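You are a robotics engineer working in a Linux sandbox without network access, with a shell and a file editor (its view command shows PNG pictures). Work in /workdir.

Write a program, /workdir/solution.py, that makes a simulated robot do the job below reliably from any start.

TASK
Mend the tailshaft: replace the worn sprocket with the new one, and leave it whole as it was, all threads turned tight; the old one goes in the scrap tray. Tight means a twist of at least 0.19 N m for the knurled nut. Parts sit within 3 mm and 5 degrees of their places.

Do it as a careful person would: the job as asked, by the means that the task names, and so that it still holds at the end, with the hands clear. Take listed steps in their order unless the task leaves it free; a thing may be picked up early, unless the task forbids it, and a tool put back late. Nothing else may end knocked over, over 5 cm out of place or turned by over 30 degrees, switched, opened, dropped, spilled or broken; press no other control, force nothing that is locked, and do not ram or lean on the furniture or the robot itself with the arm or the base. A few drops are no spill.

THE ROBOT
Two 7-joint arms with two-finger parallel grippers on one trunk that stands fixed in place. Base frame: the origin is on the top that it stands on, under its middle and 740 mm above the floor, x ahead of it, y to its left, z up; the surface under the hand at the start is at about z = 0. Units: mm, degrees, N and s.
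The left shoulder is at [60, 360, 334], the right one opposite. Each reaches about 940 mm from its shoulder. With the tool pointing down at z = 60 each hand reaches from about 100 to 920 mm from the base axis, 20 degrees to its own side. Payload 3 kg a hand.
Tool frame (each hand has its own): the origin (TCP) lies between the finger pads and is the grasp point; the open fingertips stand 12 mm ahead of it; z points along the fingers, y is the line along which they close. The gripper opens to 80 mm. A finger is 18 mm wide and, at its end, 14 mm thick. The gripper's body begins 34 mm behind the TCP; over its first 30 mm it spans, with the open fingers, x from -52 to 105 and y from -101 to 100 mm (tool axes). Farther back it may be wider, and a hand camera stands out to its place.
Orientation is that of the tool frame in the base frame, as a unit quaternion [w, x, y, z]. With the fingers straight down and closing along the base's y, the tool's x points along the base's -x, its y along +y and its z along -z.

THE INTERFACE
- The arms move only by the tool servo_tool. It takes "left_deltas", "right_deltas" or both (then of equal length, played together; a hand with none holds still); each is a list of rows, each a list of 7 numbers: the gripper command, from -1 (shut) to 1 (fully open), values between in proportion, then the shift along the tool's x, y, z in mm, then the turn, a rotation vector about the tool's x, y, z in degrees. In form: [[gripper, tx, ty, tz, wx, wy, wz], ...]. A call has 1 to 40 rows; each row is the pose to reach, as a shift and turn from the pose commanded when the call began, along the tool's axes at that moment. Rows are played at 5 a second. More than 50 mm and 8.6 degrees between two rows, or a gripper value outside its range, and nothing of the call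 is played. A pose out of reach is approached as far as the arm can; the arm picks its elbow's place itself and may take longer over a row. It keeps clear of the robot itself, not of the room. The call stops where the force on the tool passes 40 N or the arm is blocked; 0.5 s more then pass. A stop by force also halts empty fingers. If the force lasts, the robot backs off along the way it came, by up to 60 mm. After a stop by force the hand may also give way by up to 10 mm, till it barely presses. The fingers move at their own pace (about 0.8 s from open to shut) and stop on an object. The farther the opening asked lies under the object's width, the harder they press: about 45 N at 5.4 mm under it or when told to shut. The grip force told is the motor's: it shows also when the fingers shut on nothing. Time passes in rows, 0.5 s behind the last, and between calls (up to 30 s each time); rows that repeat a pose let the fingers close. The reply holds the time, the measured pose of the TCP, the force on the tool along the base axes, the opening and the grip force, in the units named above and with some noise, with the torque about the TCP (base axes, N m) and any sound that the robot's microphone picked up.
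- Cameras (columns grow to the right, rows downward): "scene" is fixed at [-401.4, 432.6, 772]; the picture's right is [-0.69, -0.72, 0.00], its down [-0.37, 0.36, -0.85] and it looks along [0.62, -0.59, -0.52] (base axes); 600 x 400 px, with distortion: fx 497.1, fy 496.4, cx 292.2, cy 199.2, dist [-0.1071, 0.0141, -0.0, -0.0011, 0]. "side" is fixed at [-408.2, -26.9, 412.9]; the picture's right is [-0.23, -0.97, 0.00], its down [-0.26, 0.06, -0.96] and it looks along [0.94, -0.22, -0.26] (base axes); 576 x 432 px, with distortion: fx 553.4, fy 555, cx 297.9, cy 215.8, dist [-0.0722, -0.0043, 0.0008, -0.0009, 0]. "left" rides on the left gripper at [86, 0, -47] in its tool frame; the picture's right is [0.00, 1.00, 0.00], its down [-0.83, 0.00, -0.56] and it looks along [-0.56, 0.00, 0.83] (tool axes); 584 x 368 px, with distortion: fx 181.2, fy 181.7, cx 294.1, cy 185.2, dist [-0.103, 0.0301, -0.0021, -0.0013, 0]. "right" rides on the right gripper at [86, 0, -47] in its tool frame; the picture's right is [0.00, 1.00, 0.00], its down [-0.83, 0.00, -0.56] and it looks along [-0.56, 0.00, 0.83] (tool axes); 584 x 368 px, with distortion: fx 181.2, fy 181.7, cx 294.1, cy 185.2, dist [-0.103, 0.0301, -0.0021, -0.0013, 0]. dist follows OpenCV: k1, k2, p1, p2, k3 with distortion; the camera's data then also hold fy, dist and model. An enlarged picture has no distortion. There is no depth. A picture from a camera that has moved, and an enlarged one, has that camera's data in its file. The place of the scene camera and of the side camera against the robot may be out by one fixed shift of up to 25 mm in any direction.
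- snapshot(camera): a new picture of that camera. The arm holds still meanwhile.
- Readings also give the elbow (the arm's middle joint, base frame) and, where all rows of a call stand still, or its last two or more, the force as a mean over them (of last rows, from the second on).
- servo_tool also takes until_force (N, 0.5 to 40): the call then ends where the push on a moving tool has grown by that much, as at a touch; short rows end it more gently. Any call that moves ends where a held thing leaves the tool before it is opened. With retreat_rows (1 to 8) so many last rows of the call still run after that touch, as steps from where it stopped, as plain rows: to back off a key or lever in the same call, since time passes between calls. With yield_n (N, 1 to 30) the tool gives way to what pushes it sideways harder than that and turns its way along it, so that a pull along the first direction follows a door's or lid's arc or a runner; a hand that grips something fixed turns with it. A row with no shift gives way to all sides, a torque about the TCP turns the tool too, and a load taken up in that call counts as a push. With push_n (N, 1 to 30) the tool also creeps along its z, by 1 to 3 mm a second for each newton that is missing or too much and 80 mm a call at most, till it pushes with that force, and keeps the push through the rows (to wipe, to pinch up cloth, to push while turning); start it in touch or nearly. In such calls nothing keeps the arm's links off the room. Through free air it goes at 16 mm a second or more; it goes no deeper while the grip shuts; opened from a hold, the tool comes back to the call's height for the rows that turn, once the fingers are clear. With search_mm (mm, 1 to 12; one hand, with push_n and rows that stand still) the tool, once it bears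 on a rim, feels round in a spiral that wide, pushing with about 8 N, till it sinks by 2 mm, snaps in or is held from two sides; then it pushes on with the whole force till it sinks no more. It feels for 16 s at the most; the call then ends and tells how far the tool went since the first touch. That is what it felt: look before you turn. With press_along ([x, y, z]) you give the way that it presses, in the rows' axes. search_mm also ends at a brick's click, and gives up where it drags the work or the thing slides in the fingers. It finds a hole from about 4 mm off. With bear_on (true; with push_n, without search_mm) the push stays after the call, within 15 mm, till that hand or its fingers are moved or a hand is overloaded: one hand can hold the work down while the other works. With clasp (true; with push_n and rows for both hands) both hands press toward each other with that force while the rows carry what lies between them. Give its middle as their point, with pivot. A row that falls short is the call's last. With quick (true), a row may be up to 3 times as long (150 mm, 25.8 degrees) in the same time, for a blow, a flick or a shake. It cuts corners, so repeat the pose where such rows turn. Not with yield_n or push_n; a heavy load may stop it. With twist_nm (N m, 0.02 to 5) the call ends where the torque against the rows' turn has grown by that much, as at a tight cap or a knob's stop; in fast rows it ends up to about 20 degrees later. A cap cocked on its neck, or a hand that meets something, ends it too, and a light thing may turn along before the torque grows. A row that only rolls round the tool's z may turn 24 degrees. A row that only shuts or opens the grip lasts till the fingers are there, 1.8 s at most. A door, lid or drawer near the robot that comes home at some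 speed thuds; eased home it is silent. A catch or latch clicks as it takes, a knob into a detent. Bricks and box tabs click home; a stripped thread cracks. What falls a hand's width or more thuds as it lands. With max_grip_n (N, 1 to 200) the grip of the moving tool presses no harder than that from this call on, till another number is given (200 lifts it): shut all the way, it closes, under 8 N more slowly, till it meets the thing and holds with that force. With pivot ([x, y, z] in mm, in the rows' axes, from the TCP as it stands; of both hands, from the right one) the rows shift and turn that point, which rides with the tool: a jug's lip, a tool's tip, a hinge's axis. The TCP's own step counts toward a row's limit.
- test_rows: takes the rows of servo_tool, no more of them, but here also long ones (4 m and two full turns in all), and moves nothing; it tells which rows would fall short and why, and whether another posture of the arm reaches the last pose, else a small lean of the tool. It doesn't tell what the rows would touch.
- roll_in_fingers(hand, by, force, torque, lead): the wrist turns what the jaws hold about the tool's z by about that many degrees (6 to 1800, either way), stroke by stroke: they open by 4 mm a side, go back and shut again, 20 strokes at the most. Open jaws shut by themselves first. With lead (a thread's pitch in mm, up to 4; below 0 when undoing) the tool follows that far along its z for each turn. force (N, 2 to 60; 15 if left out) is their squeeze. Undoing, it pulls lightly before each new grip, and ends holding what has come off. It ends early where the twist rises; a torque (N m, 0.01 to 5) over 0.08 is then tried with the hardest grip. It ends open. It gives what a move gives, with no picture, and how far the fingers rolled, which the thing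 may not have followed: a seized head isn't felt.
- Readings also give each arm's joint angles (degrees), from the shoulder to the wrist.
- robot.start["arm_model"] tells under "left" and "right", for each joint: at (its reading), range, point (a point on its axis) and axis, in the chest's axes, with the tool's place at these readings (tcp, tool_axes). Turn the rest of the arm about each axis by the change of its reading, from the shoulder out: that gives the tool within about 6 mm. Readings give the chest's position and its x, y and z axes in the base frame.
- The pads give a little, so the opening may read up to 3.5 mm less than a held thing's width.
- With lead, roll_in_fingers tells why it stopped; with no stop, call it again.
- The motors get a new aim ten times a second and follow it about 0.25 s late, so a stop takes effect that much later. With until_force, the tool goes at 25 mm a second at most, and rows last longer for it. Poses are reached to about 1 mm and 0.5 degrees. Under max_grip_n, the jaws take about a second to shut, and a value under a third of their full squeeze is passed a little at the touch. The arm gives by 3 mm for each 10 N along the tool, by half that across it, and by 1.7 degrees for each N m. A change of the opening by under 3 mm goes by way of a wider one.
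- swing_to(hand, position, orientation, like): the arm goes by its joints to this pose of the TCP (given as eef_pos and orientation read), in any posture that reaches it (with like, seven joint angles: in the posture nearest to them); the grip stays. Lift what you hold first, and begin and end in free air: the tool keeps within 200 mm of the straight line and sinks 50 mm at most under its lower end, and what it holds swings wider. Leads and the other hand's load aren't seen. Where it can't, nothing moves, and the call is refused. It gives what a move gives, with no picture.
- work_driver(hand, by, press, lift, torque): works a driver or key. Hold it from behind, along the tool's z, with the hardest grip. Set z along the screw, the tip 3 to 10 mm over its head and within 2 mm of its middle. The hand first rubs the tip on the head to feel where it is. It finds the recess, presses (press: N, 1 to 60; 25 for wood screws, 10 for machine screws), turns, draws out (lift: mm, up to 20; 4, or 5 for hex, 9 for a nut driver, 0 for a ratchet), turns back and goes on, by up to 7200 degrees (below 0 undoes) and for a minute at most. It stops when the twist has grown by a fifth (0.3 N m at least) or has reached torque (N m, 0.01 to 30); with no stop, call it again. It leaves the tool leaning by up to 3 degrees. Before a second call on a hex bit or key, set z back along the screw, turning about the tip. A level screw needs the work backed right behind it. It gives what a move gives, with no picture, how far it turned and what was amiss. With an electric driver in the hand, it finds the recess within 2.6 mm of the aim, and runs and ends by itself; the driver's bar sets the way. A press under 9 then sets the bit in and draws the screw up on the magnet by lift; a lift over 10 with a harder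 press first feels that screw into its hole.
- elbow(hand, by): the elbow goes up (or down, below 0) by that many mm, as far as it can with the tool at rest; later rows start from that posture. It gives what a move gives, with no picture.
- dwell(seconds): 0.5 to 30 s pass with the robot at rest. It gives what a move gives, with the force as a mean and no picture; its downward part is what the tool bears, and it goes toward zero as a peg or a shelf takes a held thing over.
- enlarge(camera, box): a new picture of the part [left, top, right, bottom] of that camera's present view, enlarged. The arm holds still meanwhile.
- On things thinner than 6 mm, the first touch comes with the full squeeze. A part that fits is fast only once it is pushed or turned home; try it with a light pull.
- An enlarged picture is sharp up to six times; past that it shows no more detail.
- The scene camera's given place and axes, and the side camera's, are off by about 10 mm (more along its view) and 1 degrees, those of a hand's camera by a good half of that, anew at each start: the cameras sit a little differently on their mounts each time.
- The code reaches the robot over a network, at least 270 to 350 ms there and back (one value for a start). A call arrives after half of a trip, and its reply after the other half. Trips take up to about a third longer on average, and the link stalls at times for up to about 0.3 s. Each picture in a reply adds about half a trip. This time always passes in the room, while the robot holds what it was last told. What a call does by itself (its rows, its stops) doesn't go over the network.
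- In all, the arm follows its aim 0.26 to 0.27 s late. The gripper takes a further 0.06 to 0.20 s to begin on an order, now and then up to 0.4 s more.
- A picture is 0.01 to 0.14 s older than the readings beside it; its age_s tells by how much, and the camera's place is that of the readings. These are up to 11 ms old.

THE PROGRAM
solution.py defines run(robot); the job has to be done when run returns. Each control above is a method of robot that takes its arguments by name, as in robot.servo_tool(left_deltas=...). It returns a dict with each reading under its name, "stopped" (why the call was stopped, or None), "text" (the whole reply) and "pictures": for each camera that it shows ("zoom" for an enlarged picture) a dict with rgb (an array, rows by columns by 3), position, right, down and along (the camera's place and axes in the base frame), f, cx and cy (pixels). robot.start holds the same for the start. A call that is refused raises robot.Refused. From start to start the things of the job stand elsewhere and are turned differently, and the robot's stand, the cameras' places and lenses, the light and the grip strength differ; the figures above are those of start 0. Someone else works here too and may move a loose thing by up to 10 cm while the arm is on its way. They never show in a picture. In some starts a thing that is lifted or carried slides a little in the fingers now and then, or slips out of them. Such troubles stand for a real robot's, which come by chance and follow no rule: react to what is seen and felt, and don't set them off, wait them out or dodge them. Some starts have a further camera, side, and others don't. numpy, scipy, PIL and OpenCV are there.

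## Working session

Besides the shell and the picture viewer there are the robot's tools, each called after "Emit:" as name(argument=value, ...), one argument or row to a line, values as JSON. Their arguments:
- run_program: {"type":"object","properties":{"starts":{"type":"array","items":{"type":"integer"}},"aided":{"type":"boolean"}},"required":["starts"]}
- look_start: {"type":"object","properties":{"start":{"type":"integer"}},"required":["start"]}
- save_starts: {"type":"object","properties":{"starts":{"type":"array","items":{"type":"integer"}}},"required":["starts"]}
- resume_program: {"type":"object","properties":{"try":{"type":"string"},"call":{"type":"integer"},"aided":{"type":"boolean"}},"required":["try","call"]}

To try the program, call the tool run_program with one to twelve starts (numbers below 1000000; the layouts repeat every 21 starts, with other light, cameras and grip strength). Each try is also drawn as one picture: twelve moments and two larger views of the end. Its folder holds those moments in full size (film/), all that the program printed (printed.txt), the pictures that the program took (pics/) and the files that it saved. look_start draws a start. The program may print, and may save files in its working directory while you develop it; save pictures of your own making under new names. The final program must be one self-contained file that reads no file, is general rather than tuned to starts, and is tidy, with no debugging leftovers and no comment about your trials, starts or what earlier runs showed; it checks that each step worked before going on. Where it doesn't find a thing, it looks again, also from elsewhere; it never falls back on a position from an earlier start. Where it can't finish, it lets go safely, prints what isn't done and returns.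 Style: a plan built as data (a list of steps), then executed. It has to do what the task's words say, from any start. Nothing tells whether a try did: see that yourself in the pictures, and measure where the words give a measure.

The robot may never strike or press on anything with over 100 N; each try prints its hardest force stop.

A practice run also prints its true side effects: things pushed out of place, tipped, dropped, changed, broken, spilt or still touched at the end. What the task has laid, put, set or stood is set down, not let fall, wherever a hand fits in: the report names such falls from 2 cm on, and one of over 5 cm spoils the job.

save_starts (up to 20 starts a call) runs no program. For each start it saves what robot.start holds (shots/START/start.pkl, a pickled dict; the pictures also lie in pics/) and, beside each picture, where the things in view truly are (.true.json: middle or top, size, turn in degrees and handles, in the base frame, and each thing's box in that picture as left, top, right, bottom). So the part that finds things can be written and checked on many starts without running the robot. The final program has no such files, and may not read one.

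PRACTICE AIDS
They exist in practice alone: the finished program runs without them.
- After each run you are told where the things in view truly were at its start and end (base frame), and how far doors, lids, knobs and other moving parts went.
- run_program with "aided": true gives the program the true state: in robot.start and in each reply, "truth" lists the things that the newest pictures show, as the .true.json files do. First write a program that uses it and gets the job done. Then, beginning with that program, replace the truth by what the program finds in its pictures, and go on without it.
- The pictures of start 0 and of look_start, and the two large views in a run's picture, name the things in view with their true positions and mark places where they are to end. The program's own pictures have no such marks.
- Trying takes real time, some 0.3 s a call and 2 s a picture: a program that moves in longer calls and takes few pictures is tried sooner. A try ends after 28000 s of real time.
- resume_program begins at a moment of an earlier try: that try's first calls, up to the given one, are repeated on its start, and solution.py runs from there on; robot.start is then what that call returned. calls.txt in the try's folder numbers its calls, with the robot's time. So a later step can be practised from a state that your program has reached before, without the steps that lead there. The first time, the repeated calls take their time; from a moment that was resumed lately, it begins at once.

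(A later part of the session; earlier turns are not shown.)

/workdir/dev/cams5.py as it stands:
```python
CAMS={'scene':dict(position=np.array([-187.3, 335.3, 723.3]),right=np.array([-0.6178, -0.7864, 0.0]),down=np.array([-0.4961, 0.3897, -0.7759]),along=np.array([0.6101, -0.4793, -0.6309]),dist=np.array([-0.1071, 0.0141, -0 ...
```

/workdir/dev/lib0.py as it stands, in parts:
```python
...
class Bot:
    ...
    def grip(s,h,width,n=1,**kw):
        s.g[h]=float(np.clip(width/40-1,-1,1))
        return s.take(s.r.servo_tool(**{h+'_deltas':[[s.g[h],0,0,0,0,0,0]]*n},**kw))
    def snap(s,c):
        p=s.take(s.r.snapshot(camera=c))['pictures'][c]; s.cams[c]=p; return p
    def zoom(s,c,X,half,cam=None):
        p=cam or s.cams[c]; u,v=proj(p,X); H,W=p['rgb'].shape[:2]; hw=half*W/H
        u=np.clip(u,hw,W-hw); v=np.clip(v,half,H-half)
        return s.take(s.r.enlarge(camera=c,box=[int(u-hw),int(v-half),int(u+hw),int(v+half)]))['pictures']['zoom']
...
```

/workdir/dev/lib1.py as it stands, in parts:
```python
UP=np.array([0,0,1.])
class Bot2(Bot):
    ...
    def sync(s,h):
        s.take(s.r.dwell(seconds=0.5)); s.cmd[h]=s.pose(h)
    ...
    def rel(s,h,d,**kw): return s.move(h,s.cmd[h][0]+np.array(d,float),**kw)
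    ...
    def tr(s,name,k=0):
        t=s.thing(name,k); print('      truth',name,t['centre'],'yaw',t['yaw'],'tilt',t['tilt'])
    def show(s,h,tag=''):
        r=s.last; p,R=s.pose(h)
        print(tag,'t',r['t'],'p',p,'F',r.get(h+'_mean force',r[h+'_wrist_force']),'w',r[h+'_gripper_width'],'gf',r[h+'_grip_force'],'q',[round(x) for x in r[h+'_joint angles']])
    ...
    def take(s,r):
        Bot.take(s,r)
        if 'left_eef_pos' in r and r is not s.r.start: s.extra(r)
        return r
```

```bash
cd /workdir
cat > dev/e8.py <<'EOF'
def run(robot):
    b=Bot2(robot); h='left'; b.cams=dict(CAMS)
    S=np.array([215.,-100.,0])
    def roll(by,g,step=20,**kw):
        n=int(np.ceil(abs(by)/step)); rows=[[g,0,0,0,0,0,by*(i+1)/n] for i in range(n)]
        r=b.take(robot.servo_tool(left_deltas=rows,**kw)); b.show(h,f'roll {by}'); print('     T',r['left_wrist_torque']); return r
    def look():
        b.snap(h); b.tr('knurled nut')
    roll(-60,-1,push_n=4); look()
    for k in range(4):
        roll(70,-1,step=12,push_n=5); look()
    b.sync(h)
    b.rel(h,[0,0,3],step=1,until_force=4); b.show(h,'pull'); look()
    b.grip(h,46); look(); b.zoom('scene',S+UP*120,20)
    roll(-220,0.15,step=24); look()
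    r=b.take(robot.roll_in_fingers(hand=h,by=900,force=25,lead=1.75,torque=0.3)); b.show(h); look()
    for k in range(4):
        r=b.take(robot.roll_in_fingers(hand=h,by=900,force=25,lead=1.75,torque=0.3)); b.show(h); look()
        if r['stopped']: break
EOF
cat dev/lib0.py dev/lib1.py dev/kin0.py dev/cams5.py dev/e8.py > solution.py
```

```text
(no output)
```

Emit:
resume_program(
  try="runs/012_start5",
  call=321,
  aided=true,
)

```text
start 5: the program ran to its end; ended at 890 s after 25 calls; force stops 0; side effects: none; picture: runs/013_start5/film.png
truly, at the start (base frame, mm): guide disc middle [215.0, -100.0, 32.0], turned -90.0 degrees; new sprocket middle [200.0, 51.0, 14.0], turned -117.0 degrees; guide disc middle [215.0, -100.0, 72.0], turned -90.0 degrees; spacer sleeve middle [215.0, -100.0, 86.0], turned -90.0 degrees; shaft bearing middle [215.0, -100.0, 100.0], turned -90.0 degrees; thrust collar middle [215.0, -100.0, 110.0], turned -90.0 degrees; knurled nut middle [215.0, -100.0, 122.0], turned -90.0 degrees; worn sprocket middle [215.0, -100.0, 52.0], turned -90.0 degrees; scrap tray top [276.0, -343.0, 4.0], turned -110.0 degrees; leaflet middle [548.0, -15.0, 133.0], turned -92.0 degrees; scrap tray middle [276.0, -343.0, 15.0], turned -110.0 degrees
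truly, at the end (base frame, mm): guide disc middle [215.0, -100.0, 32.0], turned -90.0 degrees; new sprocket middle [215.0, -100.0, 52.0], turned -90.0 degrees; guide disc middle [215.0, -100.0, 72.0], turned -90.0 degrees; spacer sleeve middle [215.0, -100.0, 86.0], turned -92.0 degrees; shaft bearing middle [215.0, -100.0, 100.0], turned -90.0 degrees; thrust collar middle [215.0, -100.0, 110.0], turned -90.0 degrees; knurled nut middle [215.0, -100.0, 122.0], turned -178.0 degrees; worn sprocket middle [257.0, 238.0, 14.0], turned -45.0 degrees; scrap tray top [276.0, -343.0, 4.0], turned -110.0 degrees; scrap tray middle [276.0, -343.0, 15.0], turned -110.0 degrees; leaflet middle [548.0, -15.0, 133.0], turned -92.0 degrees
.3 q [49, 10, 21, 140, -6, 31, 91]
     T [-0.03, 0.0, -0.03]
      truth knurled nut [215.0, -100.0, 133.0] yaw -176.0 tilt 0
roll 70 t 723.9 p [ 215.  -100.2  137.5] F [-0.1, -1.0, 4.0] w 34.9 gf 18.1 q [40, 10, 30, 140, -10, 31, 23]
     T [-0.04, -0.04, -0.01]
      truth knurled nut [215.0, -100.0, 132.0] yaw 114.0 tilt 0
roll 70 t 726.4 p [ 214.9 -100.1  137.3] F [0.7, -0.3, 4.6] w 34.9 gf 17.4 q [31, 12, 39, 140, -14, 31, -43]
     T [0.01, 0.0, -0.02]
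      truth knurled nut [215.0, -100.0, 132.0] yaw 44.0 tilt 0
roll 70 t 729.0 p [ 214.8 -100.   137. ] F [0.3, 0.4, 2.9] w 34.9 gf 17.6 q [19, 15, 50, 140, -21, 33, -108]
     T [-0.04, 0.0, 0.02]
      truth knurled nut [215.0, -100.0, 132.0] yaw -27.0 tilt 0
roll 70 t 731.7 p [215.2 -99.8 136.9] F [0.5, 1.1, 4.1] w 34.9 gf 17.5 q [6, 22, 63, 139, -34, 36, -170]
     T [0.06, 0.02, -0.03]
      truth knurled nut [215.0, -100.0, 131.0] yaw -97.0 tilt 0
    | stopped in row 4 (left hand): the force on the tool changed by as much as was asked; the commanded pose now lies on the row's line, as far along as the tool got
   stopped: stopped in row 4 (left hand): the force on the tool changed by as much as was asked; the commanded pose now lies on the row's line, as far along as the tool got
   at t 735.4 p [215.2 -99.8 136.9] F [1.3, -0.7, 0.2] w 34.9 gf 16.7 q [6, 22, 63, 139, -34, 36, -170]
pull t 736.8 p [215.2 -99.8 136.9] F [0.4, -0.16, 0.23] w 34.9 gf 17.1 q [6, 22, 63, 139, -34, 36, -170]
      truth knurled nut [215.0, -100.0, 131.0] yaw -97.0 tilt 0
      truth knurled nut [215.0, -100.0, 131.0] yaw -97.0 tilt 0
roll -220 t 742.5 p [214.2 -99.4 137. ] F [-0.4, 0.0, -0.2] w 46.0 gf 0.0 q [42, 10, 29, 141, -10, 30, 34]
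     T [-0.02, -0.01, 0.02]
      truth knurled nut [215.0, -100.0, 131.0] yaw -97.0 tilt 0
    | fingers rolled: 900.0
    | strokes: 6
 t 798.6 p [ 215.  -100.1  132.6] F [-0.22, -0.2, 0.0] w 53.6 gf 0.2 q [8, 21, 60, 139, -32, 35, -132]
      truth knurled nut [215.0, -100.0, 127.0] yaw 89.0 tilt 0
    | fingers rolled: 900.0
    | strokes: 6
 t 864.2 p [214.7 -99.7 127.4] F [0.02, -0.04, 0.04] w 53.6 gf 0.0 q [8, 23, 61, 138, -37, 36, -129]
      truth knurled nut [215.0, -100.0, 123.0] yaw -92.0 tilt 0
    | fingers rolled: 63.0
    | strokes: 3
    | stopped: the twist at the wrist rose to the torque asked for
 t 889.2 p [ 215.1 -100.   126.9] F [0.19, -0.08, -0.06] w 53.6 gf 0.1 q [25, 15, 44, 139, -23, 32, -44]
      truth knurled nut [215.0, -100.0, 122.0] yaw -178.0 tilt 0
```

```bash
cd /workdir; grep -v "changed by as much\|^   at" runs/013_start5/printed.txt | cut -c1-260; tail -3 runs/013_start5/calls.txt
```

```text
roll -60 t 721.1 p [ 215.  -100.1  137.8] F [1.3, -0.3, 1.4] w 35.0 gf 18.3 q [49, 10, 21, 140, -6, 31, 91]
     T [-0.03, 0.0, -0.03]
      truth knurled nut [215.0, -100.0, 133.0] yaw -176.0 tilt 0
roll 70 t 723.9 p [ 215.  -100.2  137.5] F [-0.1, -1.0, 4.0] w 34.9 gf 18.1 q [40, 10, 30, 140, -10, 31, 23]
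     T [-0.04, -0.04, -0.01]
      truth knurled nut [215.0, -100.0, 132.0] yaw 114.0 tilt 0
roll 70 t 726.4 p [ 214.9 -100.1  137.3] F [0.7, -0.3, 4.6] w 34.9 gf 17.4 q [31, 12, 39, 140, -14, 31, -43]
     T [0.01, 0.0, -0.02]
      truth knurled nut [215.0, -100.0, 132.0] yaw 44.0 tilt 0
roll 70 t 729.0 p [ 214.8 -100.   137. ] F [0.3, 0.4, 2.9] w 34.9 gf 17.6 q [19, 15, 50, 140, -21, 33, -108]
     T [-0.04, 0.0, 0.02]
      truth knurled nut [215.0, -100.0, 132.0] yaw -27.0 tilt 0
roll 70 t 731.7 p [215.2 -99.8 136.9] F [0.5, 1.1, 4.1] w 34.9 gf 17.5 q [6, 22, 63, 139, -34, 36, -170]
     T [0.06, 0.02, -0.03]
      truth knurled nut [215.0, -100.0, 131.0] yaw -97.0 tilt 0
pull t 736.8 p [215.2 -99.8 136.9] F [0.4, -0.16, 0.23] w 34.9 gf 17.1 q [6, 22, 63, 139, -34, 36, -170]
      truth knurled nut [215.0, -100.0, 131.0] yaw -97.0 tilt 0
      truth knurled nut [215.0, -100.0, 131.0] yaw -97.0 tilt 0
roll -220 t 742.5 p [214.2 -99.4 137. ] F [-0.4, 0.0, -0.2] w 46.0 gf 0.0 q [42, 10, 29, 141, -10, 30, 34]
     T [-0.02, -0.01, 0.02]
      truth knurled nut [215.0, -100.0, 131.0] yaw -97.0 tilt 0
    | fingers rolled: 900.0
    | strokes: 6
 t 798.6 p [ 215.  -100.1  132.6] F [-0.22, -0.2, 0.0] w 53.6 gf 0.2 q [8, 21, 60, 139, -32, 35, -132]
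      truth knurled nut [215.0, -100.0, 127.0] yaw 89.0 tilt 0
    | fingers rolled: 900.0
    | strokes: 6
 t 864.2 p [214.7 -99.7 127.4] F [0.02, -0.04, 0.04] w 53.6 gf 0.0 q [8, 23, 61, 138, -37, 36, -129]
      truth knurled nut [215.0, -100.0, 123.0] yaw -92.0 tilt 0
    | fingers rolled: 63.0
    | strokes: 3
    | stopped: the twist at the wrist rose to the torque asked for
 t 889.2 p [ 215.1 -100.   126.9] F [0.19, -0.08, -0.06] w 53.6 gf 0.1 q [25, 15, 44, 139, -23, 32, -44]
      truth knurled nut [215.0, -100.0, 122.0] yaw -178.0 tilt 0
344 864.6 s snapshot
345 889.2 s roll_in_fingers
346 889.6 s snapshot
```

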